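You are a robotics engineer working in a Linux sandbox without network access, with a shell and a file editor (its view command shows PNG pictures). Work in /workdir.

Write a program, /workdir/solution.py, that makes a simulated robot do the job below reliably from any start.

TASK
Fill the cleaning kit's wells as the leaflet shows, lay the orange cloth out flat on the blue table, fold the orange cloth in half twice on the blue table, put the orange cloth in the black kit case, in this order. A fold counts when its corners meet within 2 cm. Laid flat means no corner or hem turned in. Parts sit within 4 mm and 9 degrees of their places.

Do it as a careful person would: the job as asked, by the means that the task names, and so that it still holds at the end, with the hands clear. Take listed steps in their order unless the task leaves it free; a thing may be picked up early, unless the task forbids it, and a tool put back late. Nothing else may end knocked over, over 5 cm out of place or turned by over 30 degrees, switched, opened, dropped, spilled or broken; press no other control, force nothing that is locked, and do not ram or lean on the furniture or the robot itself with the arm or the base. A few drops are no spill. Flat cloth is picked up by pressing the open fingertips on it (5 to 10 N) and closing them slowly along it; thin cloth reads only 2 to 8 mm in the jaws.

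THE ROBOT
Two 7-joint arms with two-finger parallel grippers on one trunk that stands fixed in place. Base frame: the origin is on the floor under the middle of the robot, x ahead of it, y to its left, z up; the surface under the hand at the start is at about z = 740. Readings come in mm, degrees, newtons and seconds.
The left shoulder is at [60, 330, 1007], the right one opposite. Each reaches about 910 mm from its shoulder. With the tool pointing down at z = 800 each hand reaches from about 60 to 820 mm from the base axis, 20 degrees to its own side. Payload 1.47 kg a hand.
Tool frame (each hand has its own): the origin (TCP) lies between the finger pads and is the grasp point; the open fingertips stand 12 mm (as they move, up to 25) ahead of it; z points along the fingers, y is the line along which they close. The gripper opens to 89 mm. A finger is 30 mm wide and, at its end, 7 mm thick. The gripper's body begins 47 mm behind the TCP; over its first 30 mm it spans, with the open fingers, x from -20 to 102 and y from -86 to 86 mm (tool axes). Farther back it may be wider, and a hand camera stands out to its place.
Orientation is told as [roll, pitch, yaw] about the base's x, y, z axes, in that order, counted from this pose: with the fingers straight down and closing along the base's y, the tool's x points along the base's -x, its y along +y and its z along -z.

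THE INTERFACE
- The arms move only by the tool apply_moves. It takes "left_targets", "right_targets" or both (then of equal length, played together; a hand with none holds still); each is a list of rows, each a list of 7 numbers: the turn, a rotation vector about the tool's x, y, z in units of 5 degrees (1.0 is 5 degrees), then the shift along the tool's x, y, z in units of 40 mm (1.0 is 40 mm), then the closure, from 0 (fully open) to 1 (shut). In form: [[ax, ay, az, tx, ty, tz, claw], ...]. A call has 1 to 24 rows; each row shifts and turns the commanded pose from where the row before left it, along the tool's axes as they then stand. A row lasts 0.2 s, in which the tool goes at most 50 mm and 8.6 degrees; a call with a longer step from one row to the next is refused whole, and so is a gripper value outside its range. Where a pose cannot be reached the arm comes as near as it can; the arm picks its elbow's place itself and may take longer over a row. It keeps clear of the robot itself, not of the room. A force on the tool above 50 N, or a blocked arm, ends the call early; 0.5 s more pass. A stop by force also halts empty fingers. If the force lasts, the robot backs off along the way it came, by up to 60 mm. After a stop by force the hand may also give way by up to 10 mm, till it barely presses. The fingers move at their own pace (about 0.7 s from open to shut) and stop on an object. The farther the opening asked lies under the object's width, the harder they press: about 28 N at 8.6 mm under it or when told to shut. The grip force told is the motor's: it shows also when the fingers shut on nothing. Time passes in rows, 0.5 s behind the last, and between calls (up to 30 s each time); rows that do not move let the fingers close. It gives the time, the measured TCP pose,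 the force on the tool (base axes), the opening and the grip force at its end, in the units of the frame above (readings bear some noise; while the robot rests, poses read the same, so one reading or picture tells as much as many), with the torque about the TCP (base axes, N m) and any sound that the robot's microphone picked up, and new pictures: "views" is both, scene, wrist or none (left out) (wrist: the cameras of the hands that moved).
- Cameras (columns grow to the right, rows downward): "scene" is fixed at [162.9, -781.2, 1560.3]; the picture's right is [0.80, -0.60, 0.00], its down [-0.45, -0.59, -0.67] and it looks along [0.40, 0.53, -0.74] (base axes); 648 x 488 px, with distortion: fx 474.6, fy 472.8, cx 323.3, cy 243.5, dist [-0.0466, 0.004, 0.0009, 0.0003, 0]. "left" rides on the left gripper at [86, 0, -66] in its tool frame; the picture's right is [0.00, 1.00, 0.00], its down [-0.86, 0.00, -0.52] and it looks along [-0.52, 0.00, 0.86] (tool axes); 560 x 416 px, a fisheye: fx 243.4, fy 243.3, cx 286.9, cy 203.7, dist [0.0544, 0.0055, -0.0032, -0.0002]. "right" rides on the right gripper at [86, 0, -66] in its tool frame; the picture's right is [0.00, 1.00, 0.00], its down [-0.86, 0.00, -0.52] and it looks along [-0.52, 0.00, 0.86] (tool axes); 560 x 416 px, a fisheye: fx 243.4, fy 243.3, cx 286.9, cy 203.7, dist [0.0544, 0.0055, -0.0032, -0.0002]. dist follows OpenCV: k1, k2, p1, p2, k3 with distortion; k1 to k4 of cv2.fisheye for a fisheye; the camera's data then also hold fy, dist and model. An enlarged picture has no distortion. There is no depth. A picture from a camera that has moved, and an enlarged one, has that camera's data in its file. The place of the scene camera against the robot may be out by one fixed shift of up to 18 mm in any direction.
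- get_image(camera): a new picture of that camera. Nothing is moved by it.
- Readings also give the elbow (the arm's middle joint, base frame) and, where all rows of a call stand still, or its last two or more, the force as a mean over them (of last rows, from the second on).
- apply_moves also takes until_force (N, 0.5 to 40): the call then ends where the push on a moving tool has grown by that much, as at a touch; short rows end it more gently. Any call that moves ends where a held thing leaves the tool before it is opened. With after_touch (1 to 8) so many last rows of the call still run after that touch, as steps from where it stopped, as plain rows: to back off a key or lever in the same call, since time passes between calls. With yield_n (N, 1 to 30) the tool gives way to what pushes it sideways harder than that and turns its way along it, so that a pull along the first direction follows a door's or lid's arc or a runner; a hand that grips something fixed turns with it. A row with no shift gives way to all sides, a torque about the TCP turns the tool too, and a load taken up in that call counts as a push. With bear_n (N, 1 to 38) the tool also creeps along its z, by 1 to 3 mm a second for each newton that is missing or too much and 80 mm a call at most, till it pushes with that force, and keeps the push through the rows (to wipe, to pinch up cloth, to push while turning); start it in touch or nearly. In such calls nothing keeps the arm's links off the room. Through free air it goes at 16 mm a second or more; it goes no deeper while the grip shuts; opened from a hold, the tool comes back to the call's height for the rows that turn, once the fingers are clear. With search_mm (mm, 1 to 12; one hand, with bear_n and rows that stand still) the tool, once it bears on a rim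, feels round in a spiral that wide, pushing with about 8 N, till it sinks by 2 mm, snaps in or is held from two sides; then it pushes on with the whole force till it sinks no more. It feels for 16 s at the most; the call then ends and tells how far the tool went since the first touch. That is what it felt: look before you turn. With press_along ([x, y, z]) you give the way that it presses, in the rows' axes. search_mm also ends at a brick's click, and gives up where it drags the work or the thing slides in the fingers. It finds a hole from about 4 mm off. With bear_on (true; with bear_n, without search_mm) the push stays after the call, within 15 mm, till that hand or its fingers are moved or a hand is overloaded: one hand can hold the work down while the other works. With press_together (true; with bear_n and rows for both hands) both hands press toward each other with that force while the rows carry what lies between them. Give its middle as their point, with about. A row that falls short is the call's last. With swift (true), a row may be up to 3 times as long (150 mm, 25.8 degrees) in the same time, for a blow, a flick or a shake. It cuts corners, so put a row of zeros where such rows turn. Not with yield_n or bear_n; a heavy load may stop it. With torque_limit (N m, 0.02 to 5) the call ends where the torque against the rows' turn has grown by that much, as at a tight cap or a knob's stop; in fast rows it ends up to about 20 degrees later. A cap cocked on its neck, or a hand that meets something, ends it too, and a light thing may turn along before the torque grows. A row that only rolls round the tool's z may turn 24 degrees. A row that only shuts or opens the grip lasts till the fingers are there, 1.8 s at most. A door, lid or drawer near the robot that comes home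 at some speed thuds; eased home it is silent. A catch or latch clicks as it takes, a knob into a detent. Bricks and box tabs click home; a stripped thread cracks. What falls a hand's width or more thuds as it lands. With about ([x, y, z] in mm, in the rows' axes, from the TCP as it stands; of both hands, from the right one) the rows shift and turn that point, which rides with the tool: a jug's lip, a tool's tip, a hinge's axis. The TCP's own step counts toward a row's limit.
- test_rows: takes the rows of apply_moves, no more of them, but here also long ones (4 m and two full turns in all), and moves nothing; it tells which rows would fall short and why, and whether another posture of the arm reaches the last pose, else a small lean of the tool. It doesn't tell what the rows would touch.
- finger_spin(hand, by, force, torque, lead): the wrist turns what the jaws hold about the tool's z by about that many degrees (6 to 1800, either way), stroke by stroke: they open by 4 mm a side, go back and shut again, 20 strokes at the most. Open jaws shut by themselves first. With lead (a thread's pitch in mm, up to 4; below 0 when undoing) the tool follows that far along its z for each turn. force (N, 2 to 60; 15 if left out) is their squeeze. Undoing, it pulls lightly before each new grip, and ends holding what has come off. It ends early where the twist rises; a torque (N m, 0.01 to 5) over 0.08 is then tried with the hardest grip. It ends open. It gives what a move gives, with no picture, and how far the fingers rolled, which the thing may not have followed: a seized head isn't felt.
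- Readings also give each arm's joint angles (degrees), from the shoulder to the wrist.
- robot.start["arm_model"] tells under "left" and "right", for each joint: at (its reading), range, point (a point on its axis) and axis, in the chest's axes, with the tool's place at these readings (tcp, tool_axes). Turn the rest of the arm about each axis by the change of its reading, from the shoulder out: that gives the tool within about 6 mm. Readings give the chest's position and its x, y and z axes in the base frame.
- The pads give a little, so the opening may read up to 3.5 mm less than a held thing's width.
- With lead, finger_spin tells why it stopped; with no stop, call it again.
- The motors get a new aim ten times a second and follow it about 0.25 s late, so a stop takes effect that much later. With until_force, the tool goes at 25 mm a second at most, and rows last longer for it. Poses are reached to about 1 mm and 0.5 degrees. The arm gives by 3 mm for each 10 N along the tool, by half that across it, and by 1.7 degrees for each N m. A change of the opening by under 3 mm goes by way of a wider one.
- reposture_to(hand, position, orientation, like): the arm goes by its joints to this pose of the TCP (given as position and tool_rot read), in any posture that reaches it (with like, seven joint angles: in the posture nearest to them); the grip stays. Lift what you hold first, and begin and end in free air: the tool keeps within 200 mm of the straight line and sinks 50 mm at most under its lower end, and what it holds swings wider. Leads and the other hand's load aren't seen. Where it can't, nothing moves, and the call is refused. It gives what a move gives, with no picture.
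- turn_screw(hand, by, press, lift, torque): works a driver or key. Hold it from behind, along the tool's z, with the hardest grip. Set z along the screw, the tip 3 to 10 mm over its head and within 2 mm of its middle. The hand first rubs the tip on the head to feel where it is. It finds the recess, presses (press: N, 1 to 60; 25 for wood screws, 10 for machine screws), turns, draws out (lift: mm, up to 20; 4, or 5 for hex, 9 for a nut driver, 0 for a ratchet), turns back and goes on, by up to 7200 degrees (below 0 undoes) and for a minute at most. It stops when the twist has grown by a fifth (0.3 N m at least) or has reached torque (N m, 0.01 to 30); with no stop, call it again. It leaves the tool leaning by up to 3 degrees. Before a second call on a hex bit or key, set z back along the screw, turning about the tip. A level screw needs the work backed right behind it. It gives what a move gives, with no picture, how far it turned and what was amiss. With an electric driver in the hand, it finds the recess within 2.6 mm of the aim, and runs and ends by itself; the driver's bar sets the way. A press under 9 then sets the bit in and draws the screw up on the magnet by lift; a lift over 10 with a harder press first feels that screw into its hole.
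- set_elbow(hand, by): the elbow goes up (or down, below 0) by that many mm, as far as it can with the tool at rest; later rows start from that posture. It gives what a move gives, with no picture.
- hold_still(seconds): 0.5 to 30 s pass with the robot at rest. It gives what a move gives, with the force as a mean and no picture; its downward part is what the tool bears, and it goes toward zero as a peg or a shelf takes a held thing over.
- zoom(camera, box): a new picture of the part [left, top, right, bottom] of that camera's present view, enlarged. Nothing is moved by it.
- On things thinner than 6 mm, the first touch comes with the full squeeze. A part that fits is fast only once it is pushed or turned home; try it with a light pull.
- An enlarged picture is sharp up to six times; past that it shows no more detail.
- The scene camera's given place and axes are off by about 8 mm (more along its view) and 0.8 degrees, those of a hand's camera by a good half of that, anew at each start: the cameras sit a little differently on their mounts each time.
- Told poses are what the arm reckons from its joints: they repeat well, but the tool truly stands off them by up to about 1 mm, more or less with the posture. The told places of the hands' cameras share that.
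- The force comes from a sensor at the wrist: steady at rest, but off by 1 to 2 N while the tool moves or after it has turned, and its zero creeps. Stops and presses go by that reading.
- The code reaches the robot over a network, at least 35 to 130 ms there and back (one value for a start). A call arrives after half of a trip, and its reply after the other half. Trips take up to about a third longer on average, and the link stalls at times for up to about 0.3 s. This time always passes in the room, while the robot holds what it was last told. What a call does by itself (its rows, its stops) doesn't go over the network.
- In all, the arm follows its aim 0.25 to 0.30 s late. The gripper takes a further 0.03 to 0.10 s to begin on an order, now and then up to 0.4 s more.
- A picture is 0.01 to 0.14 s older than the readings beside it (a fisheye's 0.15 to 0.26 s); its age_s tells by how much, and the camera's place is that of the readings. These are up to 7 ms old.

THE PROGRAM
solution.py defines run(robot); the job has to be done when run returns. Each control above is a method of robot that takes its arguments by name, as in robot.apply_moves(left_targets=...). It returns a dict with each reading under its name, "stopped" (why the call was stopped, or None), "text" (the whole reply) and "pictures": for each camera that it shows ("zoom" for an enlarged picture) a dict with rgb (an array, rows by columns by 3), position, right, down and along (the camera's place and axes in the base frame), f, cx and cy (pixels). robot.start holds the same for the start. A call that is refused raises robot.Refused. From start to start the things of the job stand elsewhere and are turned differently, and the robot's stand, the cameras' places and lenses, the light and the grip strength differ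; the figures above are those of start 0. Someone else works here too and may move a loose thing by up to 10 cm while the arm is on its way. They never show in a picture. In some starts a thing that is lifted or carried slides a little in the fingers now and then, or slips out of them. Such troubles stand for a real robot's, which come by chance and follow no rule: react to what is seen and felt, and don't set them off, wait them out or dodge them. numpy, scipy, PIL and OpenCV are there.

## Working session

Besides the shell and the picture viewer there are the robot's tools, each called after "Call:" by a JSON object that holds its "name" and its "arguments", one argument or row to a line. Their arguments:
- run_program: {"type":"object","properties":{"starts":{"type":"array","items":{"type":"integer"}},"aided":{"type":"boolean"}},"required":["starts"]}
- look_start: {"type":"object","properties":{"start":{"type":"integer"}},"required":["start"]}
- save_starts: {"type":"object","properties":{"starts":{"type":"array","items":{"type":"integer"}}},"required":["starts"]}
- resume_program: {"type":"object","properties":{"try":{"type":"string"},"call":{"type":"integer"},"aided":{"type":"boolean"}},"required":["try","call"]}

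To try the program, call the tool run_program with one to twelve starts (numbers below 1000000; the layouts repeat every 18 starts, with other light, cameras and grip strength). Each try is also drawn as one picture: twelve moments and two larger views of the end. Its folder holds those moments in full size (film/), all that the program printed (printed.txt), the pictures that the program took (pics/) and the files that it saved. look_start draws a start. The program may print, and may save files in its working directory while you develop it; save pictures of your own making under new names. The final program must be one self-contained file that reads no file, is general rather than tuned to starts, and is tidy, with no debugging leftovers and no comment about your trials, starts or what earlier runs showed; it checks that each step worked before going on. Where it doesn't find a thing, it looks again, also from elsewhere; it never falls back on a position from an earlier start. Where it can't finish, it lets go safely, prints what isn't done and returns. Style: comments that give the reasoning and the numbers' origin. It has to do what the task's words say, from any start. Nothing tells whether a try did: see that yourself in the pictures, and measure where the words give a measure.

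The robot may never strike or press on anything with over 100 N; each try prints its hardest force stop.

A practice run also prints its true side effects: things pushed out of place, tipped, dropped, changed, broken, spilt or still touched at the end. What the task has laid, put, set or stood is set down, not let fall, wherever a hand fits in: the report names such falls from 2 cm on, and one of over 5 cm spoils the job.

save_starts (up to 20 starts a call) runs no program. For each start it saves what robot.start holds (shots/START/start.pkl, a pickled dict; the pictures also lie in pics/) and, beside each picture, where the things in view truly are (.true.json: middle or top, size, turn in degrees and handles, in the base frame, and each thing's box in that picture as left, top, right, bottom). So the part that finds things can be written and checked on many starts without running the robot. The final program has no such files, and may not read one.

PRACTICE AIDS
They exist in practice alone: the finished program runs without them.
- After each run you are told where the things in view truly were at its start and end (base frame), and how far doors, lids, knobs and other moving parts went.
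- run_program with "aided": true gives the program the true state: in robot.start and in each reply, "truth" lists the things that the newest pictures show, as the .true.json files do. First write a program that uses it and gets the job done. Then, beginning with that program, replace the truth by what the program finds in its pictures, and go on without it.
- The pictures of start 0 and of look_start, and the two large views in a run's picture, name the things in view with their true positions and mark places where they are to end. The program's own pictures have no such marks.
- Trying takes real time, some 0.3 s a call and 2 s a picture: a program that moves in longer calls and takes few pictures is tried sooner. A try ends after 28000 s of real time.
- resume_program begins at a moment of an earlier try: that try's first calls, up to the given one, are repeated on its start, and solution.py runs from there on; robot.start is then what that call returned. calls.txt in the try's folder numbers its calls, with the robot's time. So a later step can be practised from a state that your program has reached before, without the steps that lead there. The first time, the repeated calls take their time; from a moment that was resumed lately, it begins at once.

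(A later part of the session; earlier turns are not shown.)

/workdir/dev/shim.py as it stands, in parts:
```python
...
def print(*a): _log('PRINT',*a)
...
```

```bash
cd /workdir && cat src/p4_cloth.py src/p5_run.py
```

```text
# ------------------------------------------------------------------------ seeing the cloth

SIDE = 297.0  # of the square cloth, measured lying flat

# A place to pinch: a point of the outline, the way into the cloth, and how good it looks (0 to 1).
Spot = namedtuple('Spot', 'xy inward quality', defaults=[1.0])


def bell(value, width):
    return np.exp(-0.5 * (value / width) ** 2)


def aligned(pics, grid):
    """Shift each camera so that the bare table coincides: postures leave errors of up to 3 mm."""
    matches = [(i, j, table_matches(pics[i], pics[j], grid)) for i, j in combinations(range(len(pics)), 2)]

    def moved(shifts):
        return [remounted(pic, shift) for pic, shift in zip(pics, shifts.reshape(-1, 6))]

    def misfit(shifts):
        now = moved(shifts)
        prior = shifts.reshape(-1, 6) / [3, 3, 3, 0.5, 0.5, 0.5]
        return np.concatenate([mismatch(now[i], now[j], pairs) for i, j, pairs in matches] + [prior.ravel()])

    return moved(robust_fit(misfit, np.zeros(6 * len(pics))))


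def largest_patch(mask):
    contours, _ = cv2.findContours(mask.astype(np.uint8), cv2.RETR_EXTERNAL, cv2.CHAIN_APPROX_NONE)
    return max(contours, key=cv2.contourArea, default=None)


def evenly(loop):
    """A closed curve resampled to points 1 mm apart in plan."""
    loop = np.vstack([loop, loop[:1]])
    run_length = np.append(0, np.cumsum(norm(np.diff(loop[:, :2], axis=0))))
    return np.column_stack([np.interp(np.arange(run_length[-1]), run_length, column) for column in loop.T])


class Shape:
    """The cloth's outline, anticlockwise, with each point's height over the table."""

    def __init__(self, pics, grid):
        depths = []  # for each picture, how deep each place on the table lies in the cloth's silhouette
        for pic in pics:
            contour = largest_patch(grid.share(pic, 'orange') > 0.5)
            mask = cv2.drawContours(np.zeros(grid.xy.shape[:2], np.uint8), [contour], 0, 1, -1)
            inner, outer = (cv2.distanceTransform(m, cv2.DIST_L2, 5) for m in (mask, 1 - mask))
            depths.append(cv2.GaussianBlur(inner - outer - mask + 0.5, (0, 0), 1))
        loop = evenly(gaussian_filter1d(grid.point(contour[:, 0, ::-1]), 1.2, axis=0, mode='wrap'))
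        # A point's height is the one at which it lies on the other silhouettes' edges too.
        heights = np.arange(-3, 70, 0.5)
        pixels = project(pics[-1], at(loop, TABLE_Z))
        trials = np.array([on_plane(pics[-1], pixels, TABLE_Z + height) for height in heights])
        misses = sum(np.minimum(abs(grid.read(depth, on_plane(pic, project(pic, trials), TABLE_Z)[..., :2]) - 0.5), 8)
                     for pic, depth in zip(pics[:-1], depths))
        best = (gaussian_filter1d(misses, 3, axis=1, mode='wrap') + 0.02 * heights[:, None]).argmin(0)
        height = gaussian_filter1d(heights[best], 1.5, mode='wrap')
        points = evenly(on_plane(pics[-1], pixels, TABLE_Z + height[:, None]))
        self.xy, self.height = points[:, :2], points[:, 2] - TABLE_Z
        self.polygon = self.xy.astype(np.float32)
        moments = cv2.moments(self.polygon)
        self.area = moments['m00']
        self.middle = np.array([moments['m10'], moments['m01']]) / self.area

    def depth(self, xy):
        return cv2.pointPolygonTest(self.polygon, (float(xy[0]), float(xy[1])), True)

    def bend(self, near, far):
        """At every point: the inner angle between the stretches near to far mm before and
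        after it, their bisector, and how much they stray from straight lines."""
        def ahead(count):
            return np.roll(self.xy, -count, 0)

        ways = [unit(ahead(sign * far) - ahead(sign * near)) for sign in (1, -1)]
        stray = [abs(np.sum((ahead(sign * count) - ahead(sign * near)) * left_of(way), 1))
                 for sign, way in zip((1, -1), ways) for count in range(near, far, 2)]
        first, second = (np.degrees(np.arctan2(way[:, 1], way[:, 0])) for way in ways)
        angle = (second - first) % 360
        return angle, direction(first + angle / 2), np.max(stray, 0)

    def peaks(self, quality, inward, apart):
        spots, quality = [], quality.copy()
        while quality.max() > 0.002:
            i = quality.argmax()
            spots.append(Spot(self.xy[i], inward[i], quality[i]))
            quality[np.arange(i - apart, i + apart) % len(quality)] = 0
        return spots

    def corners(self):
        """Likely corners: sharp right angles between straight edges that lie on the table."""
        angle, inward, stray = self.bend(4, 34)
        wide, _, _ = self.bend(18, 45)
        sharp, _, _ = self.bend(0, 12)
        low = bell(np.maximum(np.minimum(np.roll(self.height, 32), np.roll(self.height, -32)) - 3, 0), 8)
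        quality = np.maximum(bell(angle - 90, 15), 0.7 * bell(wide - 90, 12)) * bell(stray, 5) * (0.15 + 0.85 * low)
        return self.peaks(quality * bell(np.maximum(sharp - 90, 0), 45), inward, 45)

    def hems(self):
        """Likely places on a single hem. A fold stands some 4 mm high, a hem 1."""
        angle, inward, stray = self.bend(0, 22)
        low = bell(np.maximum(gaussian_filter1d(self.height, 10, mode='wrap') - 1.5, 0), 2)
        return self.peaks(bell(angle - 180, 15) * bell(stray, 2) * low, inward, 25)

    def quad(self):
        """Where the four best straight edges meet: far left, near left, near right, far right."""
        corners = cv2.boxPoints(cv2.minAreaRect(self.polygon)).astype(float)
        corners = np.array(sorted(corners, key=lambda c: heading(c - self.middle) % 360))
        for _ in range(2):
            lines = []
            for a, b in zip(corners, np.roll(corners, -1, 0)):
                probes = a + np.outer(np.linspace(0.14, 0.86, 30), b - a)
                nearest = self.polygon[norm(self.xy - probes[:, None]).argmin(1)]
                way, point = cv2.fitLine(nearest, cv2.DIST_HUBER, 0, 0.01, 0.01).reshape(2, 2)
                lines.append([*left_of(way), left_of(way) @ point])
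            pairs = np.stack([np.roll(lines, 1, 0), lines], 1)
            corners = np.array([np.linalg.lstsq(pair[:, :2], pair[:, 2], rcond=None)[0] for pair in pairs], float)
        return corners

    def is_flat(self):
        corners = self.quad()
        sides = norm(corners - np.roll(corners, 1, 0))
        lacking = max(-self.depth(corner) for corner in corners)
        return self.area > 0.96 * SIDE ** 2 and sides.min() > SIDE - 10 and lacking < 14


# ---------------------------------------------------------------------- handling the cloth

class Cloth:
    """Lays the cloth flat, folds it and stows it."""
    GAP = 55.0  # jaws before a pinch
    BITE = 38.0  # inner finger to hem; with less the cloth doesn't buckle up into the jaws
    SIDEWAYS = {'left': 1.0, 'right': -1.0}
    YAW = {'left': 270.0, 'right': 90.0}  # closing along x, with the cameras facing apart

    def __init__(self, arms, eyes, table, case, seen):
        self.arms, self.eyes, self.table, self.case = arms, eyes, table, case
        self.where = seen
        self.place = self.free_place()

    def free_place(self):
        """The middle of the free square nearest to the robot where the cloth can lie."""
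        clear = (self.table.clearance(self.case) > 26) & (self.case.distance(self.table.grid.xy) > 60)
        cells = int(SIDE / self.table.grid.cell) | 1
        places = self.table.grid.xy[cv2.erode(clear.astype(np.uint8), np.ones((cells, cells))) > 0]
        places = places[places[:, 1] > self.case.xy[1] + SIDE]
        if not len(places):
            raise Setback('there is no room for the cloth on the table')
        return places[(places[:, 0] + 0.2 * abs(places[:, 1] - 60)).argmin()]

    def park(self, hand):
        goal = pose([400, self.SIDEWAYS[hand] * 480 + 100, 1020], self.YAW[hand])
        if norm(self.arms.tcp(hand) - goal[:3]) > 20:
            self.arms.travel({hand: goal})

    def look(self, hand='left', half=270.0, height=450.0):
        """Find the cloth's outline, beginning where it was last."""
        self.park('right' if hand == 'left' else 'left')
        elsewhere = [self.place + (0, y) for y in (0, 280, -250)]
        for _ in range(6):
            pics = self.eyes.views(hand, self.where, half, height)
            grid = Grid(self.where, half + 60)
            found = [cloth_in(pic, grid) for pic in pics]
            if all(f and f[1] for f in found):
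                shape = Shape(aligned(pics, grid), grid)
                self.where = shape.middle
                return shape
            if any(found):
                self.where = np.mean([f[0] for f in found if f], 0)
            elif elsewhere:
                self.where = elsewhere.pop(0)
            half, height = 330.0, 450.0
        raise Setback('the orange cloth is not to be seen')

    # ---- pinching and letting go

    def pinch(self, grips, lean=0.0, gap=GAP, bite=BITE):
        """Pinch at the spots; grips maps each hand to its spot and yaw.

        The inner finger pins the cloth and stays where it is, for it would drag all of the
        cloth along. The outer one starts on the table and pushes the hem up into a ridge.
        """
        arms, goals = self.arms, {}
        for hand, (spot, yaw) in grips.items():
            tips = at(spot.xy + spot.inward * (bite - gap / 2), TABLE_Z + 12)
            goals[hand] = within_reach(hand, pose(tips + at(spot.inward * gap / 2, 25), yaw, lean * spot.inward))
            goals[hand] = within_reach(hand, pose(tips, yaw, goals[hand][4:]))
            goals[hand][:3] -= tool_axes(goals[hand])[:, 2] * tip_length(gap)
        arms.travel({hand: q + [0, 0, 20, 0, 0, 0] for hand, q in goals.items()}, gaps=dict.fromkeys(grips, gap))
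        arms.move(goals, step=10)
        arms.grip(dict.fromkeys(grips, gap), rows=7, bear_n=5)
        arms.feel({hand: arms.shifted(hand, spot.inward * gap / 2) for hand, (spot, _) in grips.items()},
                  step=2.3, gaps=dict.fromkeys(grips, 0), bear_n=7)
        arms.grip(dict.fromkeys(grips, 0))
        self.check_hold(grips)

    def check_hold(self, hands):
        if min(self.arms.gap(hand) for hand in hands) < 0.7:  # one layer reads 1.6 or more
            raise Setback('the cloth is not in the fingers')

    def carry(self, paths, **options):
        self.arms.move(paths, **options)
        self.check_hold(paths)

    def release(self, ways, stroke=28.0):
        """Let go of hems that were laid down going the given ways.

        The leading finger opens alone, so the hem falls forward. The pinch has creased it;
        the trailing finger strokes it outward and presses it down.
        """
        arms, gaps = self.arms, dict.fromkeys(ways, 46.0)
        arms.feel({hand: arms.shifted(hand, way * 23) for hand, way in ways.items()}, step=4, gaps=gaps)
        arms.grip(gaps)
        if stroke:
            arms.move({hand: arms.shifted(hand, way * stroke, -2) for hand, way in ways.items()}, step=6)
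            arms.grip(gaps, rows=6, bear_n=6)
        arms.move({hand: arms.shifted(hand, z=60) for hand in ways}, step=20)

    def drop(self):
        """After a setback, lower what is still held onto the table and let go."""
        arms = self.arms
        hands = [hand for hand in HANDS if arms.opening[hand] < 1 and arms.gap(hand) > 0.7]
        if hands:
            arms.feel({hand: arms.shifted(hand, z=min(TABLE_Z + 65 - arms.tcp(hand)[2], 0)) for hand in hands}, step=25)
            self.where = arms.tcp(hands[0])[:2]
        arms.grip({hand: max(arms.opening[hand], 46.0) for hand in HANDS})

    # ---- laying flat

    def lay_flat(self):
        tried = 'pair'
        for _ in range(7):
            shape = self.look()
            if shape.is_flat() and norm(shape.middle - self.place) < 60:
                return shape
            corners = shape.corners()
            good = [spot for spot in corners if spot.quality > 0.3]
            pair = self.best_pair(shape, good, good)
            if not pair and tried == 'one':
                pair = self.best_pair(shape, good, shape.hems())
            try:
                if pair:
                    tried = 'pair'
                    self.lay_by_two(pair)
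                else:
                    tried = 'one'
                    self.lay_by_one(corners[0])
            except Setback as setback:
                print(f'laying the cloth flat: {setback}')
                self.drop()
        raise Setback('the cloth does not lie flat')

    def best_pair(self, shape, firsts, seconds):
        best, choice = 0.0, None
        for a in firsts:
            for b in seconds:
                for spots in permutations((a, b)):
                    across = spots[0].xy - spots[1].xy
                    swing = wrap(heading(across) - 90)
                    if not 130 < norm(across) < SIDE + 12 or abs(swing) > 100:
                        continue
                    body = left_of(across) * np.sign(left_of(across) @ (shape.middle - a.xy))
                    score = a.quality * b.quality * bell(swing, 150) * (1 if body @ left_of(across) > 0 else 0.6)
                    score *= norm(across) / SIDE
                    grips, plans = {}, []
                    for hand, spot in zip(HANDS, spots):
                        twist = wrap(heading(spot.inward) - heading(body))
                        wanted = self.YAW[hand] + swing + (twist if abs(twist) < 120 else wrap(twist, 180))
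                        middle = mid_yaw(hand, spot.xy)
                        if abs(wanted - middle) > 190:
                            wanted -= 180 * np.sign(wanted - middle)
                            score *= 0.5
                        yaw = np.clip(wanted, middle - 160, middle + 160)
                        grips[hand] = (spot._replace(inward=turned(spot.inward, yaw - wanted)), yaw)
                        score *= bell(norm(within_reach(hand, pose(at(spot.xy, TABLE_Z + 25), yaw))[4:]), 10)
                        plans.append(spot.xy + 25 * spot.inward + turned([(0, 0), (0, 25), (0, -25), (-60, 0)], yaw))
                    if score > max(best, 0.01) and norm(plans[0][:, None] - plans[1]).min() > 125:
                        best, choice = score, grips
        return choice

    def lay_by_one(self, spot):
        """Hang the cloth from one corner and trail it along the table, which opens it to a kite."""
        arms, hand = self.arms, 'left'
        middle = mid_yaw(hand, spot.xy)
        yaw = middle + wrap(heading(spot.inward) - 90 - middle, 180)
        self.pinch({hand: (spot, yaw)})
        yaw = 180.0
        x, y = self.place + (20, 0)
        self.carry({hand: [arms.shifted(hand, z=150), pose([x, y + 330, TABLE_Z + 450], yaw)]}, step=35)
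        self.carry({hand: [pose([x, y - 10, TABLE_Z + 90], yaw), pose([x, y - 130, TABLE_Z + 35], yaw)]}, step=30)
        self.where = np.array([x, y + 35])
        self.release({hand: np.array([0.0, -1.0])})

    def lay_by_two(self, grips):
        """Hang the cloth from two points, pull them apart and trail it toward the robot."""
        arms = self.arms
        self.pinch(grips)
        near, y = self.place - (SIDE / 2, 0)

        def abreast(width, *stops):
            return {hand: [pose([near + x, y + self.SIDEWAYS[hand] * width / 2, TABLE_Z + z], self.YAW[hand])
                           for x, z in stops] for hand in HANDS}

        def width():
            return norm(arms.tcp('left') - arms.tcp('right'))

        self.carry({hand: arms.shifted(hand, z=140) for hand in HANDS}, step=30)
        self.carry(abreast(width(), (200, 350)), step=30)
        arms.feel(abreast(400, (200, 350)), step=8, until_force=3)
        self.check_hold(HANDS)
        taut = width() - 6
        self.carry(abreast(taut, (350, 340)), step=30)
        self.carry(abreast(taut, (110, 70), (self.BITE, 35)), step=25)
        self.where = self.place
        self.release(dict.fromkeys(HANDS, np.array([-1.0, 0.0])))


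def cloth_in(pic, grid):
    """The middle of the cloth as the picture shows it and whether all of it is in view, or None."""
    contour = largest_patch(grid.share(pic, 'orange') > 0.5)
    if contour is None or cv2.contourArea(contour) * grid.cell ** 2 < 2000:
        return None
    rows, cols = contour[:, 0, ::-1].T
    in_view = cv2.erode(grid.seen(pic).astype(np.uint8), disc(3), borderValue=0)
    points = grid.xy[rows, cols]
    return (points.min(0) + points.max(0)) / 2, bool(in_view[rows, cols].all())


def run(robot):
    arms = Arms(robot)
    eyes = Eyes(arms)
    pics = eyes.calibrate()
    table = Table(pics['left'] + pics['right'])
    kit = Kit(arms, eyes, table)
    kit.fill()
    seen = [cloth_in(pic, table.grid) for pic in pics['left']]
    cloth = Cloth(arms, eyes, table, kit.case, np.mean([s[0] for s in seen if s], 0))
    cloth.lay_flat()
```

```bash
cd /workdir && cat dev/shim.py dev/watch.py dev/draw.py dev/L dev/mont.py; ls runs | tail -20; ls runs/025_start109 runs/025_start109/my
```

```text
# ---- development shim (not part of the final file)
import os as _os, pickle as _pickle, sys as _sys, time as _time, traceback as _tb, builtins as _bi
_LOG=None; _N=[0]; _TRUTH={}; _CALL=[0]
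def _log(*a):
    global _LOG
    _LOG=_LOG or open('log.txt','a'); _bi.print(*a,file=_LOG,flush=True)
def print(*a): _log('PRINT',*a)
def _f(v,n=0): return np.round(np.asarray(v,float),n).tolist() if n else [int(round(x)) for x in np.ravel(v)]
def _keep(name,obj):
    _os.makedirs('my',exist_ok=True); _pickle.dump(obj,open(f'my/{_CALL[0]:03d}_{name}.pkl','wb'))
def _snap(name,rgb):
    _os.makedirs('my',exist_ok=True); cv2.imwrite(f'my/{_CALL[0]:03d}_{name}.jpg',np.ascontiguousarray(rgb[...,::-1]))
class _Spy:
    def __init__(s,r): s._r=r; s.start=r.start; s.Refused=r.Refused
    def __getattr__(s,name):
        fn=getattr(s._r,name)
        def call(**k):
            who='>'.join([f.name for f in _tb.extract_stack()[:-1] if f.filename.endswith('solution.py') and f.name not in('run','play','feel','move','call','wrapped','<module>','<lambda>','<listcomp>')][-3:])
            try: r=fn(**k)
            except Exception as e: _log('REFUSED',who,name,e); raise
            _CALL[0]+=1
            t=''
            for x in r.get('truth',[]):
                if 'centre' not in x: continue
                v=(_f(x['own_corners']),x.get('lies_open')) if 'own_corners' in x else (_f(x['centre']),x.get('yaw'),x.get('tilt'))
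                old=_TRUTH.get(x['name']); _TRUTH[x['name']]=dict(x,v=v,call=_CALL[0])
                if old and old['v']!=v: t+=f" |{x['name'][:6]} {v}"
            if 'left_position' in r:
                hs=[h for h in HANDS if h+'_targets' in k or k.get('hand')==h]
                o={a:b for a,b in k.items() if a in('until_force','bear_n','search_mm')}
                ex=[l.replace('the force on the tool changed by as much as was asked','touch').split('; the comm')[0][:260] for l in r['text'].split('\n') if l and not l.startswith(('left_','right_','left joints','right joints','chest','clock','truth'))]
                _log(_CALL[0],r['clock'],who,o or '',*[f"{h[0]}{_f(r[h+'_position'])}{_f(r[h+'_tool_rot'])} g{r[h+'_finger_gap']} F{_f(r[h+'_ft_force'])}"+(str(r[h+'_torque']) if 'insert' in who else '') for h in hs],ex or '',t)
            elif t: _log(_CALL[0],who,t)
            return r
        return call
def _watch(owner,name,after):
    fn=owner[name] if isinstance(owner,dict) else getattr(owner,name)
    def wrapped(*a,**k):
        r=fn(*a,**k)
        try: after(r,*a,**k)
        except Exception: _log('WATCH',_tb.format_exc())
        return r
    if isinstance(owner,dict): owner[name]=wrapped
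    else: setattr(owner,name,wrapped)
_run=run
def run(robot):
    exec(open('/workdir/dev/watch.py').read(),globals())
    try: _run(_Spy(robot))
    except Exception: _log('CRASH',_tb.format_exc()); raise
    _log('END')
def _w(r,s):
    _log('SURVEY case',_f(s.case.xy,1),round(s.case.yaw,1),{p.name[:4]:_f(m) for p,m in s.marks.items()},[int(s.seated(p)) for p in PARTS])
_watch(Kit,'survey',_w)
def _w(r,s,part,xy):
    t=_TRUTH.get(part.name); _log('TOP',part.name,_f(r[0],1),round(r[1],1),t and (_f(r[0]-t['centre'][:2],1),round(wrap(r[1]-t['yaw'],180),1)))
_watch(Kit,'top',_w)
def _w(r,s): _log('CAL',{h:(_f(s.mount[h],2),_f(s.gain[h],2)) for h in HANDS}); _keep('cal',(s.mount,s.gain))
_watch(Eyes,'calibrate',_w)
_sys.path.insert(0,'/workdir/dev')
exec(open('/workdir/dev/draw.py').read(),globals())
def _w(r,s,pics,grid):
    t=_TRUTH.get('orange cloth'); _keep('shape',(pics,grid.xy[len(grid.xy)//2,len(grid.xy)//2].copy(),len(grid.xy)//2,t))
    _snap('shape',draw_shape(s,pics,t))
    K=np.array(t['own_corners'])[:,:2] if t else np.zeros((4,2)); q=s.quad()
    _log('SHAPE area %.3f'%(s.area/SIDE**2),t and t['lies_open'],'corners',[(_f(c.xy),round(c.quality,2).item(),int(norm(K-c.xy).argmin()),int(norm(K-c.xy).min())) for c in s.corners()[:5]],'sides',_f(norm(q-np.roll(q,1,0))),'lack',_f([-s.depth(c) for c in q]))
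_watch(Shape,'__init__',_w)
def _w(r,s,*a): _log('PLACE',s.place)
_watch(Cloth,'__init__',_w)
def draw_shape(s,pics,t,half=240):
    c=(s.xy.min(0)+s.xy.max(0))/2; g=Grid(c,half); im=np.ascontiguousarray(g.draw(pics[-1])[::-1,::-1])
    def px(p): return (int(round(c[1]+half-p[1])),int(round(c[0]+half-p[0])))
    for p,h in zip(s.xy[::2],s.height[::2]):
        cv2.circle(im,px(p),1,(0,255,0) if h<2.5 else (255,255,0) if h<5 else (255,0,0) if h<12 else (255,0,255),-1)
    for k in s.corners()[:5]:
        if k.quality>0.05:
            cv2.line(im,px(k.xy),px(k.xy+k.inward*38),(0,0,0),1); cv2.putText(im,'%d'%(k.quality*100),px(k.xy-k.inward*18+[-5,10]),0,0.55,(0,0,0),2)
    if t:
        for i,k in enumerate(t['own_corners']):
            cv2.circle(im,px(k),5,(255,255,255),1); cv2.putText(im,str(i),px(np.array(k[:2])+[4,-6]),0,0.5,(255,255,255),1)
    return im
#!/bin/bash
# L run pattern
sed -E 's/\["(left|right) joints allow[^"]*"\]//; s/"(left|right) joints allow[^"]*",? ?//g' /workdir/runs/$1/log.txt | grep -E "${2:-.}" | cut -c1-${3:-260}
#!/usr/bin/env python3
import sys
from PIL import Image, ImageDraw
def mont(files,out,cols=3,w=None,label=True):
    ims=[Image.open(f).convert('RGB') if isinstance(f,str) else Image.fromarray(f) for f in files]
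    if w: ims=[im.resize((w,int(im.size[1]*w/im.size[0])),Image.LANCZOS) for im in ims]
    W=max(i.size[0] for i in ims);H=max(i.size[1] for i in ims)
    rows=(len(ims)+cols-1)//cols
    M=Image.new('RGB',(W*min(cols,len(ims)),H*rows))
    for i,im in enumerate(ims):
        if label and isinstance(files[i],str): ImageDraw.Draw(im).text((3,3),files[i][-34:],fill=(255,255,0))
        M.paste(im,((i%cols)*W,(i//cols)*H))
    M.save(out)
if __name__=='__main__':
    mont(sys.argv[4:],sys.argv[1],int(sys.argv[2]),int(sys.argv[3]) or None)
022_start0
022_start1
022_start10
022_start11
022_start2
022_start3
022_start4
022_start5
022_start6
022_start7
022_start8
022_start9
023_start1
024_start108
024_start111
024_start114
025_start109
025_start110
025_start114
025_start119
runs/025_start109:
calls.txt
film
film.png
log.txt
my
pics
printed.txt
solution.py

runs/025_start109/my:
017_cal.pkl
096_shape.jpg
096_shape.pkl
114_shape.jpg
114_shape.pkl
136_shape.jpg
136_shape.pkl
154_shape.jpg
154_shape.pkl
177_shape.jpg
177_shape.pkl
204_shape.jpg
204_shape.pkl
218_shape.jpg
218_shape.pkl
```

```bash
cd /workdir && for r in 109 110 114 119; do echo == $r; dev/L 025_start$r "PRINT|CRASH|SHAPE" 260; done
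```

```text
== 109
SHAPE area 0.246 0.26 corners [([521, 398], 0.95, 3, 3), ([404, 366], 0.25, 0, 33), ([434, 194], 0.11, 2, 43), ([572, 332], 0.05, 3, 84), ([481, 361], 0.0, 3, 57)] sides [90, 180, 186, 192] lack [8, 9, 17, 19]
SHAPE area 0.817 0.83 corners [([293, 177], 0.98, 0, 2), ([511, 348], 0.86, 1, 3), ([466, -43], 0.09, 3, 8), ([597, 233], 0.0, 2, 141), ([595, 61], 0.0, 2, 103)] sides [313, 327, 289, 203] lack [44, 4, 25, 16]
SHAPE area 0.969 0.97 corners [([588, 264], 0.97, 2, 3), ([307, -36], 0.78, 0, 1), ([326, 252], 0.04, 1, 26), ([581, -27], 0.04, 3, 9)] sides [298, 288, 295, 295] lack [2, 19, 5, 21]
SHAPE area 0.523 0.55 corners [([530, 343], 0.67, 0, 1), ([466, -41], 0.65, 2, 1), ([573, 316], 0.06, 0, 52), ([365, 169], 0.04, 1, 41), ([413, 255], 0.0, 1, 57)] sides [449, 170, 159, 275] lack [50, 25, 4, 41]
SHAPE area 0.472 0.49 corners [([383, -104], 0.58, 2, 32), ([332, -103], 0.45, 2, 72), ([301, 232], 0.14, 0, 31), ([331, 242], 0.06, 0, 24), ([499, 60], 0.05, 1, 4)] sides [67, 265, 417, 245] lack [10, 0, 67, 3]
PRINT laying the cloth flat: stopped in row 11 (left hand): the force on the tool passed its limit at 50 N (the readings are from after the stop); the commanded pose is now the measured one
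SHAPE area 0.373 0.12 corners [([187, 151], 0.3, 3, 224), ([274, 57], 0.28, 3, 235), ([418, 318], 0.22, 0, 7), ([421, 309], 0.08, 0, 11), ([374, 365], 0.06, 0, 67)] sides [333, 122, 271, 134] lack [14, 14, -8, 14]
PRINT laying the cloth flat: the cloth is not in the fingers
SHAPE area 0.166 0.18 corners [([287, 289], 0.3, 3, 90), ([453, 276], 0.26, 1, 31), ([345, 375], 0.07, 2, 75), ([435, 338], 0.03, 0, 25)] sides [83, 114, 145, 192] lack [2, 13, 32, 19]
PRINT laying the cloth flat: stopped in row 19 (left hand): the force on the tool passed its limit at 50 N (the readings are from after the stop); the commanded pose is now the measured one
CRASH Traceback (most recent call last):
== 110
SHAPE area 0.229 0.24 corners [([666, 293], 0.97, 3, 3), ([532, 309], 0.25, 0, 3), ([532, 140], 0.21, 2, 90), ([675, 199], 0.13, 3, 97), ([572, 301], 0.04, 0, 44)] sides [76, 170, 191, 179] lack [1, 26, 18, 6]
SHAPE area 0.594 0.62 corners [([399, 255], 0.96, 0, 1), ([527, 353], 0.4, 1, 26), ([525, 5], 0.18, 3, 2), ([653, 137], 0.14, 2, 90)] sides [264, 236, 266, 209] lack [40, 10, 32, 4]
SHAPE area 0.922 0.94 corners [([664, 203], 0.93, 1, 2), ([382, 286], 0.9, 0, 2), ([584, -56], 0.34, 2, 17), ([323, 30], 0.3, 3, 15)] sides [307, 293, 268, 283] lack [4, -1, 5, 33]
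PRINT laying the cloth flat: the cloth is not in the fingers
SHAPE area 0.914 0.93 corners [([386, 288], 0.91, 0, 3), ([584, -55], 0.37, 2, 12), ([324, 30], 0.15, 3, 14), ([651, 184], 0.03, 1, 14)] sides [303, 293, 269, 282] lack [20, 0, 5, 30]
SHAPE area 0.509 0.54 corners [([543, 406], 0.94, 2, 3), ([508, 3], 0.34, 0, 13), ([639, 298], 0.1, 3, 94), ([436, 307], 0.09, 1, 83), ([542, 17], 0.08, 0, 28)] sides [138, 139, 368, 354] lack [0, 10, 32, 1]
SHAPE area 0.546 0.57 corners [([531, -4], 0.85, 2, 0), ([527, 395], 0.82, 0, 2), ([421, 109], 0.13, 3, 130), ([628, 206], 0.1, 1, 56), ([595, 290], 0.03, 1, 81)] sides [256, 263, 357, 164] lack [8, 54, 3, 20]
SHAPE area 0.565 0.59 corners [([570, 176], 0.18, 3, 27), ([387, 297], 0.09, 0, 21), ([453, -57], 0.09, 2, 18), ([365, -35], 0.04, 2, 71), ([365, 297], 0.02, 0, 15)] sides [228, 251, 369, 122] lack [12, -2, 24, 9]
CRASH Traceback (most recent call last):
== 114
SHAPE area 0.229 0.26 corners [([675, 351], 0.84, 3, 1), ([643, 152], 0.56, 2, 69), ([590, 325], 0.46, 0, 35), ([596, 187], 0.17, 2, 11), ([731, 285], 0.06, 3, 87)] sides [110, 164, 203, 155] lack [24, 13, 31, 11]
SHAPE area 0.662 0.7 corners [([371, 196], 0.98, 0, 1), ([554, 306], 0.69, 1, 42), ([653, 80], 0.06, 2, 88), ([519, -41], 0.06, 3, 0), ([619, 238], 0.0, 1, 67)] sides [263, 262, 290, 204] lack [40, 5, 30, 4]
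SHAPE area 0.903 0.93 corners [([571, 314], 0.94, 2, 2), ([366, -33], 0.64, 0, 3), ([631, 38], 0.04, 3, 2), ([347, 237], 0.0, 1, 9)] sides [297, 286, 272, 289] lack [5, 29, 8, 18]
SHAPE area 0.573 0.6 corners [([522, -49], 0.84, 2, 3), ([399, 203], 0.63, 1, 3), ([647, 201], 0.18, 3, 2), ([590, 299], 0.05, 0, 20), ([579, 320], 0.01, 0, 18)] sides [166, 208, 309, 285] lack [0, 10, 38, 9]
SHAPE area 0.910 0.95 corners [([359, -26], 0.53, 2, 3), ([631, 263], 0.43, 0, 2), ([633, -20], 0.14, 3, 3), ([362, 233], 0.07, 1, 10)] sides [295, 291, 281, 272] lack [14, 20, -3, 15]
SHAPE area 0.448 0.48 corners [([531, -45], 0.87, 2, 4), ([518, 327], 0.83, 0, 1), ([471, 317], 0.48, 0, 48), ([584, 245], 0.12, 3, 71)] sides [326, 141, 369, 140] lack [52, 38, 36, 33]
SHAPE area 0.496 0.53 corners [([388, 261], 0.14, 0, 11), ([355, -72], 0.14, 2, 50), ([433, -102], 0.04, 2, 32), ([554, 86], 0.04, 1, 0), ([372, 238], 0.0, 0, 39)] sides [204, 251, 370, 110] lack [18, 0, 26, 5]
CRASH Traceback (most recent call last):
== 119
PRINT swab tube: it was moved
PRINT swab tube: it was moved
PRINT swab tube: it was moved
PRINT swab tube: it was moved
PRINT swab tube: it was moved
PRINT swab tube: it was moved
PRINT swab tube: it was moved
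PRINT swab tube: it was moved
PRINT swab tube: it was moved
PRINT swab tube: it was moved
PRINT swab tube: it was moved
CRASH Traceback (most recent call last):
```

```bash
cd /workdir && python3 dev/mont.py pics/a.png 3 0 runs/025_start109/my/{096,114,136}_shape.jpg $(ls runs/025_start110/my/*shape.jpg | head -3) $(ls runs/025_start114/my/*shape.jpg | head -3)
```

```text
(no output)
```

View /workdir/pics/a.png

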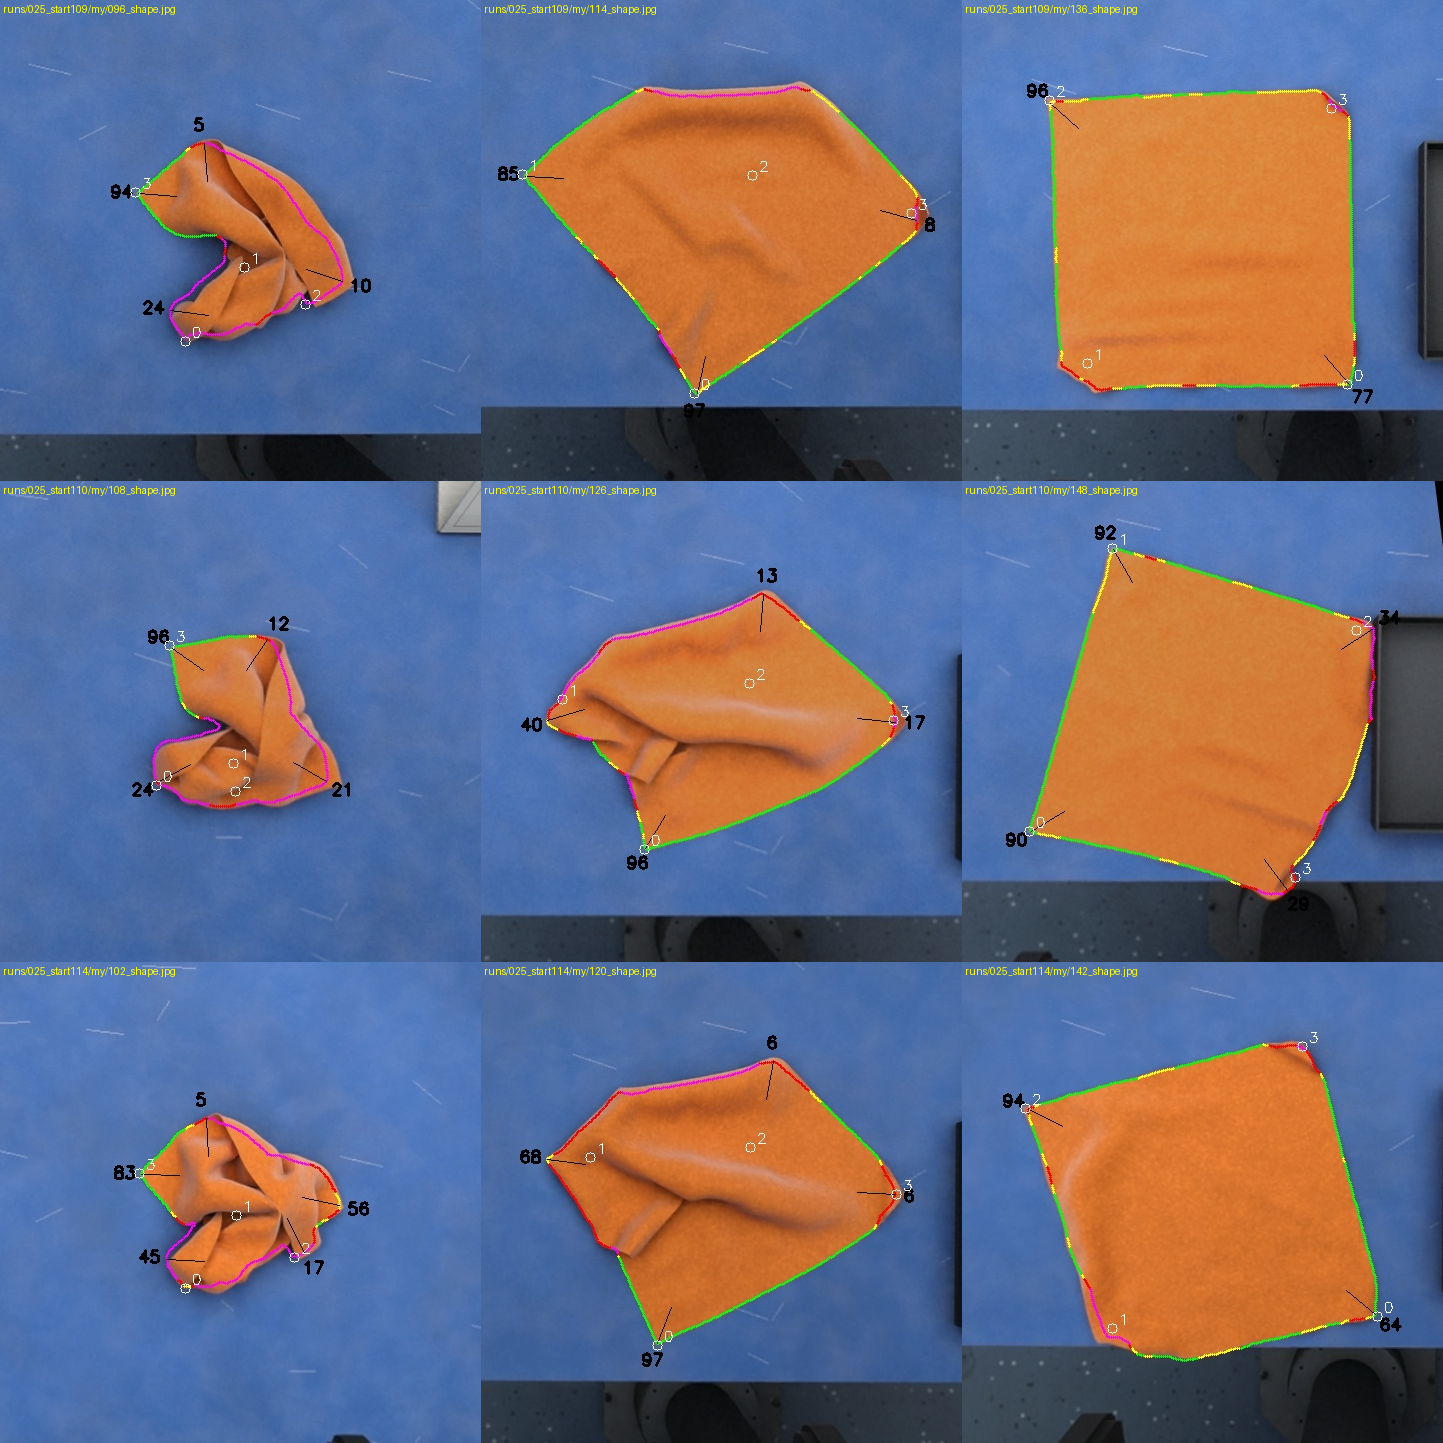

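```bash
cd /workdir && dev/L 025_start109 "^(9[7-9]|1[0-3][0-9]) " 330 | grep -v "^13[7-9]"
```

```text
97 151.9 lay_by_one>pinch>travel  l[521, 387, 794][0, 0, 175] g54.8 F[0, 2, 2]   |orange ([374, 350, 745, 448, 292, 741, 411, 231, 757, 523, 401, 741], 0.26)
98 153.1 lay_flat>lay_by_one>pinch  l[521, 388, 774][0, 0, 175] g54.8 F[0, 1, 2]   |orange ([374, 350, 744, 448, 292, 741, 411, 231, 757, 522, 401, 741], 0.27)
99 155.2 lay_by_one>pinch>grip {'bear_n': 5} l[521, 388, 768][0, 0, 175] g54.8 F[0, 2, 2]   |orange ([374, 349, 743, 448, 292, 741, 411, 231, 757, 522, 402, 741], 0.27)
100 158.2 lay_flat>lay_by_one>pinch {'bear_n': 7} l[520, 361, 766][0, 0, 175] g2.4 F[0, 3, 7]   |orange ([374, 350, 743, 448, 292, 741, 411, 231, 757, 519, 362, 741], 0.25)
101 159.0 lay_by_one>pinch>grip  l[520, 361, 766][0, 0, 175] g2.4 F[0, 3, 7]  
102 162.7 lay_flat>lay_by_one>carry  l[473, 439, 1188][0, 0, -180] g2.4 F[0, 2, 2]   |orange ([401, 505, 919, 480, 447, 788, 475, 393, 925, 472, 440, 1162], 0.14)
103 167.7 lay_flat>lay_by_one>carry  l[474, -19, 776][0, 0, -180] g2.4 F[0, 2, 2]   |orange ([294, 179, 741, 512, 351, 741, 511, 121, 741, 472, -19, 751], 0.82)
104 169.6 lay_flat>lay_by_one>release  l[472, -42, 776][0, 0, -180] g46.4 F[-1, 2, 2]   |orange ([293, 179, 741, 512, 351, 741, 511, 121, 741, 474, -27, 754], 0.83)
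105 170.4 lay_by_one>release>grip  l[473, -42, 776][0, 0, -180] g46.4 F[0, 2, 2]  
106 172.0 lay_flat>lay_by_one>release  l[475, -68, 773][0, 0, -180] g46.0 F[-1, 7, 4]   |solven ([504, -343, 787], 46.0, 0) |swab t ([442, -344, 785], -21.0, 0) |reel c ([380, -344, 780], -91.0, 0) |orange ([293, 179, 741, 512, 351, 741, 511, 121, 741, 473, -50, 755], 0.83) |black  ([441, -242, 755], -90.0, 0)
107 173.9 lay_by_one>release>grip {'bear_n': 6} l[474, -69, 773][0, 0, -180] g46.8 F[-1, 5, 6]   |orange ([293, 179, 741, 512, 351, 741, 511, 121, 741, 473, -52, 753], 0.83)
108 175.1 lay_flat>lay_by_one>release  l[473, -71, 831][0, 0, -180] g46.4 F[-1, 2, 2]   |swab t ([442, -345, 785], -21.0, 0) |orange ([293, 179, 741, 512, 351, 741, 511, 121, 741, 473, -38, 759], 0.83)
109 177.6 look>views>travel  l[404, 24, 1106][0, 13, 180] g88.8 F[-1, 2, 2]  
111 179.7 look>views>travel  l[257, 145, 1092][0, 27, 180] g88.8 F[0, 1, 2]  
113 181.9 look>views>travel  l[405, 267, 1106][0, 13, -180] g88.8 F[0, 1, 2]  
115 187.3 lay_by_two>pinch>travel  l[510, 337, 794][0, 0, 176] g54.8 F[0, 2, 2] r[305, 175, 793][0, 0, 85] g55.2 F[0, 0, 0]  
116 188.4 lay_flat>lay_by_two>pinch  l[510, 337, 774][0, 0, 176] g54.8 F[0, 2, 2] r[304, 176, 774][0, 0, 85] g55.2 F[0, 0, 0]  
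117 190.4 lay_by_two>pinch>grip {'bear_n': 5} l[510, 337, 769][0, 0, 176] g54.8 F[0, 2, 2] r[304, 177, 764][0, 0, 85] g55.6 F[0, -1, 5]   |orange ([294, 180, 741, 512, 351, 741, 511, 121, 741, 473, -38, 759], 0.83)
118 193.4 lay_flat>lay_by_two>pinch {'bear_n': 7} l[509, 310, 767][0, 0, 176] g2.8 F[0, 3, 7] r[330, 176, 767][0, 0, 85] g2.0 F[-2, 1, 7]   |orange ([330, 177, 742, 510, 310, 741, 511, 121, 741, 464, -33, 759], 0.8)
119 194.3 lay_by_two>pinch>grip  l[509, 310, 767][0, 0, 176] g2.8 F[0, 3, 7] r[330, 176, 767][0, 0, 85] g2.0 F[-2, 1, 7]  
120 195.9 lay_flat>lay_by_two>carry  l[509, 309, 903][0, 0, 176] g2.8 F[-1, 2, 2] r[332, 173, 902][0, 0, 85] g2.0 F[0, 0, 0]   |orange ([332, 174, 877, 510, 310, 877, 499, 143, 741, 434, 9, 759], 0.66)
121 199.0 lay_flat>lay_by_two>carry  l[506, 222, 1090][0, 0, -90] g2.8 F[0, 1, 1] r[506, -1, 1089][0, 0, 90] g2.0 F[0, 0, 0]   |orange ([506, 0, 1064, 505, 222, 1064, 487, 250, 808, 549, -24, 826], 0.15)
122 200.5 lay_flat>lay_by_two {'until_force': 3} l[506, 232, 1090][0, 0, -90] g2.8 F[0, -2, 0] r[506, -12, 1090][0, -1, 90] g2.0 F[0, 2, 0] ['stopped in row 3 (left hand): touch']  |orange ([506, -11, 1064, 505, 232, 1064, 477, 256, 808, 519, -21, 821], 0.11)
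123 202.5 lay_flat>lay_by_two>carry  l[656, 230, 1080][0, 0, -90] g2.8 F[0, 0, 0] r[656, -9, 1078][-11, -6, 91] g2.0 F[0, 0, 0]   |orange ([661, -6, 1053, 655, 230, 1054, 650, 260, 797, 687, -17, 809], 0.15)
124 207.0 lay_flat>lay_by_two>carry  l[343, 228, 775][0, 0, -90] g2.8 F[0, 0, 0] r[345, -9, 776][0, 0, 90] g2.4 F[2, 0, 5]   |orange ([345, -9, 751, 342, 228, 749, 593, 264, 745, 582, -18, 760], 0.9)
125 208.8 lay_flat>lay_by_two>release  l[320, 228, 775][0, 0, -90] g45.6 F[0, 0, 0] r[322, -11, 775][0, 0, 90] g46.4 F[0, 0, 0]   |orange ([311, -24, 741, 325, 226, 741, 591, 264, 745, 583, -18, 760], 0.97)
126 209.6 lay_by_two>release>grip  l[320, 228, 775][0, 0, -90] g45.6 F[0, 0, 0] r[322, -11, 774][0, 0, 90] g46.4 F[0, 0, 0]  
127 211.3 lay_flat>lay_by_two>release  l[292, 228, 774][0, 0, -90] g45.6 F[0, 0, 0] r[293, -10, 772][0, 0, 90] g46.4 F[0, 0, 0]   |orange ([307, -32, 741, 325, 226, 741, 591, 264, 745, 583, -18, 760], 0.97)
128 213.1 lay_by_two>release>grip {'bear_n': 6} l[293, 227, 765][0, 0, -90] g46.0 F[0, 1, 5] r[295, -10, 765][0, 0, 90] g46.8 F[1, -1, 5]   |orange ([308, -35, 741, 328, 225, 740, 591, 264, 745, 583, -18, 760], 0.97)
129 214.4 lay_flat>lay_by_two>release  l[292, 228, 823][0, 0, -90] g45.6 F[0, 0, 0] r[294, -11, 822][0, 0, 90] g46.4 F[0, 0, 0]   |orange ([307, -34, 741, 328, 226, 741, 591, 264, 745, 583, -18, 760], 0.97)
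130 217.6 look>park>travel  r[401, -380, 1020][0, 0, 90] g46.4 F[0, 0, 0]  
131 221.6 look>views>travel  l[386, 232, 1107][0, 13, 180] g88.8 F[0, 0, 0]  
133 224.6 look>views>travel  l[237, 109, 1094][0, 27, -180] g88.8 F[0, 0, 1]  
135 226.8 look>views>travel  l[385, -12, 1106][0, 13, 180] g88.8 F[0, 0, 0]  
```

```bash
cd /workdir
python3 - <<'E'
import json,glob
for s in range(18):
    fs=glob.glob(f'shots/{s}/**/*scene.true.json',recursive=True)
    if not fs: print(s,'none'); continue
    t=json.load(open(fs[0]))
    t=t if isinstance(t,list) else t.get('things',t)
    print(s,[(x['name'][:7],[round(v) for v in (x.get('centre') or x.get('top') or [])[:2]]) for x in t if x['name'][:4] in('blue','blac','oran','leaf','kit ')], len(t))
print([x['name'] for x in t])
E
sed -n 1,60p runs/006_start13/calls.txt | tail -5
```

```text
0 [('orange ', [622, 219]), ('blue ta', [680, 50]), ('black k', [490, -204]), ('black k', [490, -240])] 7
1 [('orange ', [458, 291]), ('blue ta', [630, 50]), ('black k', [440, -204])] 6
2 [('orange ', [570, 229]), ('blue ta', [680, 100]), ('black k', [490, -154]), ('black k', [490, -190]), ('leaflet', [875, -181])] 8
3 [('orange ', [508, 220]), ('blue ta', [680, 0]), ('black k', [490, -254])] 6
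4 [('orange ', [490, 271]), ('blue ta', [630, 50]), ('black k', [440, -204])] 6
5 [('orange ', [603, 328]), ('blue ta', [680, 50]), ('black k', [490, -204])] 6
6 [('orange ', [637, 254]), ('blue ta', [680, 50]), ('black k', [490, -204])] 6
7 [('orange ', [560, 223]), ('blue ta', [630, 0]), ('black k', [440, -254]), ('black k', [440, -290]), ('leaflet', [827, -327])] 8
8 [('orange ', [477, 284]), ('blue ta', [580, 50]), ('black k', [390, -204]), ('black k', [390, -240]), ('leaflet', [783, -254])] 8
9 [('orange ', [485, 337]), ('blue ta', [580, 150]), ('black k', [390, -104])] 6
10 [('orange ', [464, 319]), ('blue ta', [580, 150]), ('black k', [390, -104])] 6
11 [('orange ', [465, 390]), ('blue ta', [580, 150]), ('black k', [407, -246]), ('black k', [444, -245])] 7
12 [('orange ', [608, 244]), ('blue ta', [730, 50]), ('black k', [540, -204])] 6
13 [('orange ', [532, 209]), ('blue ta', [680, 0]), ('black k', [490, -254])] 6
14 [('orange ', [613, 298]), ('blue ta', [680, 50]), ('black k', [490, -204])] 6
15 [('orange ', [497, 243]), ('blue ta', [630, 50]), ('black k', [440, -204])] 6
16 [('orange ', [487, 211]), ('blue ta', [630, 0]), ('black k', [440, -254]), ('black k', [440, -290]), ('leaflet', [850, -186])] 8
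17 [('orange ', [522, 184]), ('blue ta', [630, 0]), ('black k', [440, -254]), ('black k', [440, -290]), ('leaflet', [791, -152])] 8
['solvent bottle', 'swab tube', 'reel cleaner', 'orange cloth', 'blue table', 'black kit case', 'black kit case', 'leaflet']
32 63.2 s apply_moves
33 64.4 s apply_moves
34 66.7 s apply_moves
35 68.4 s apply_moves
36 68.5 s zoom
```

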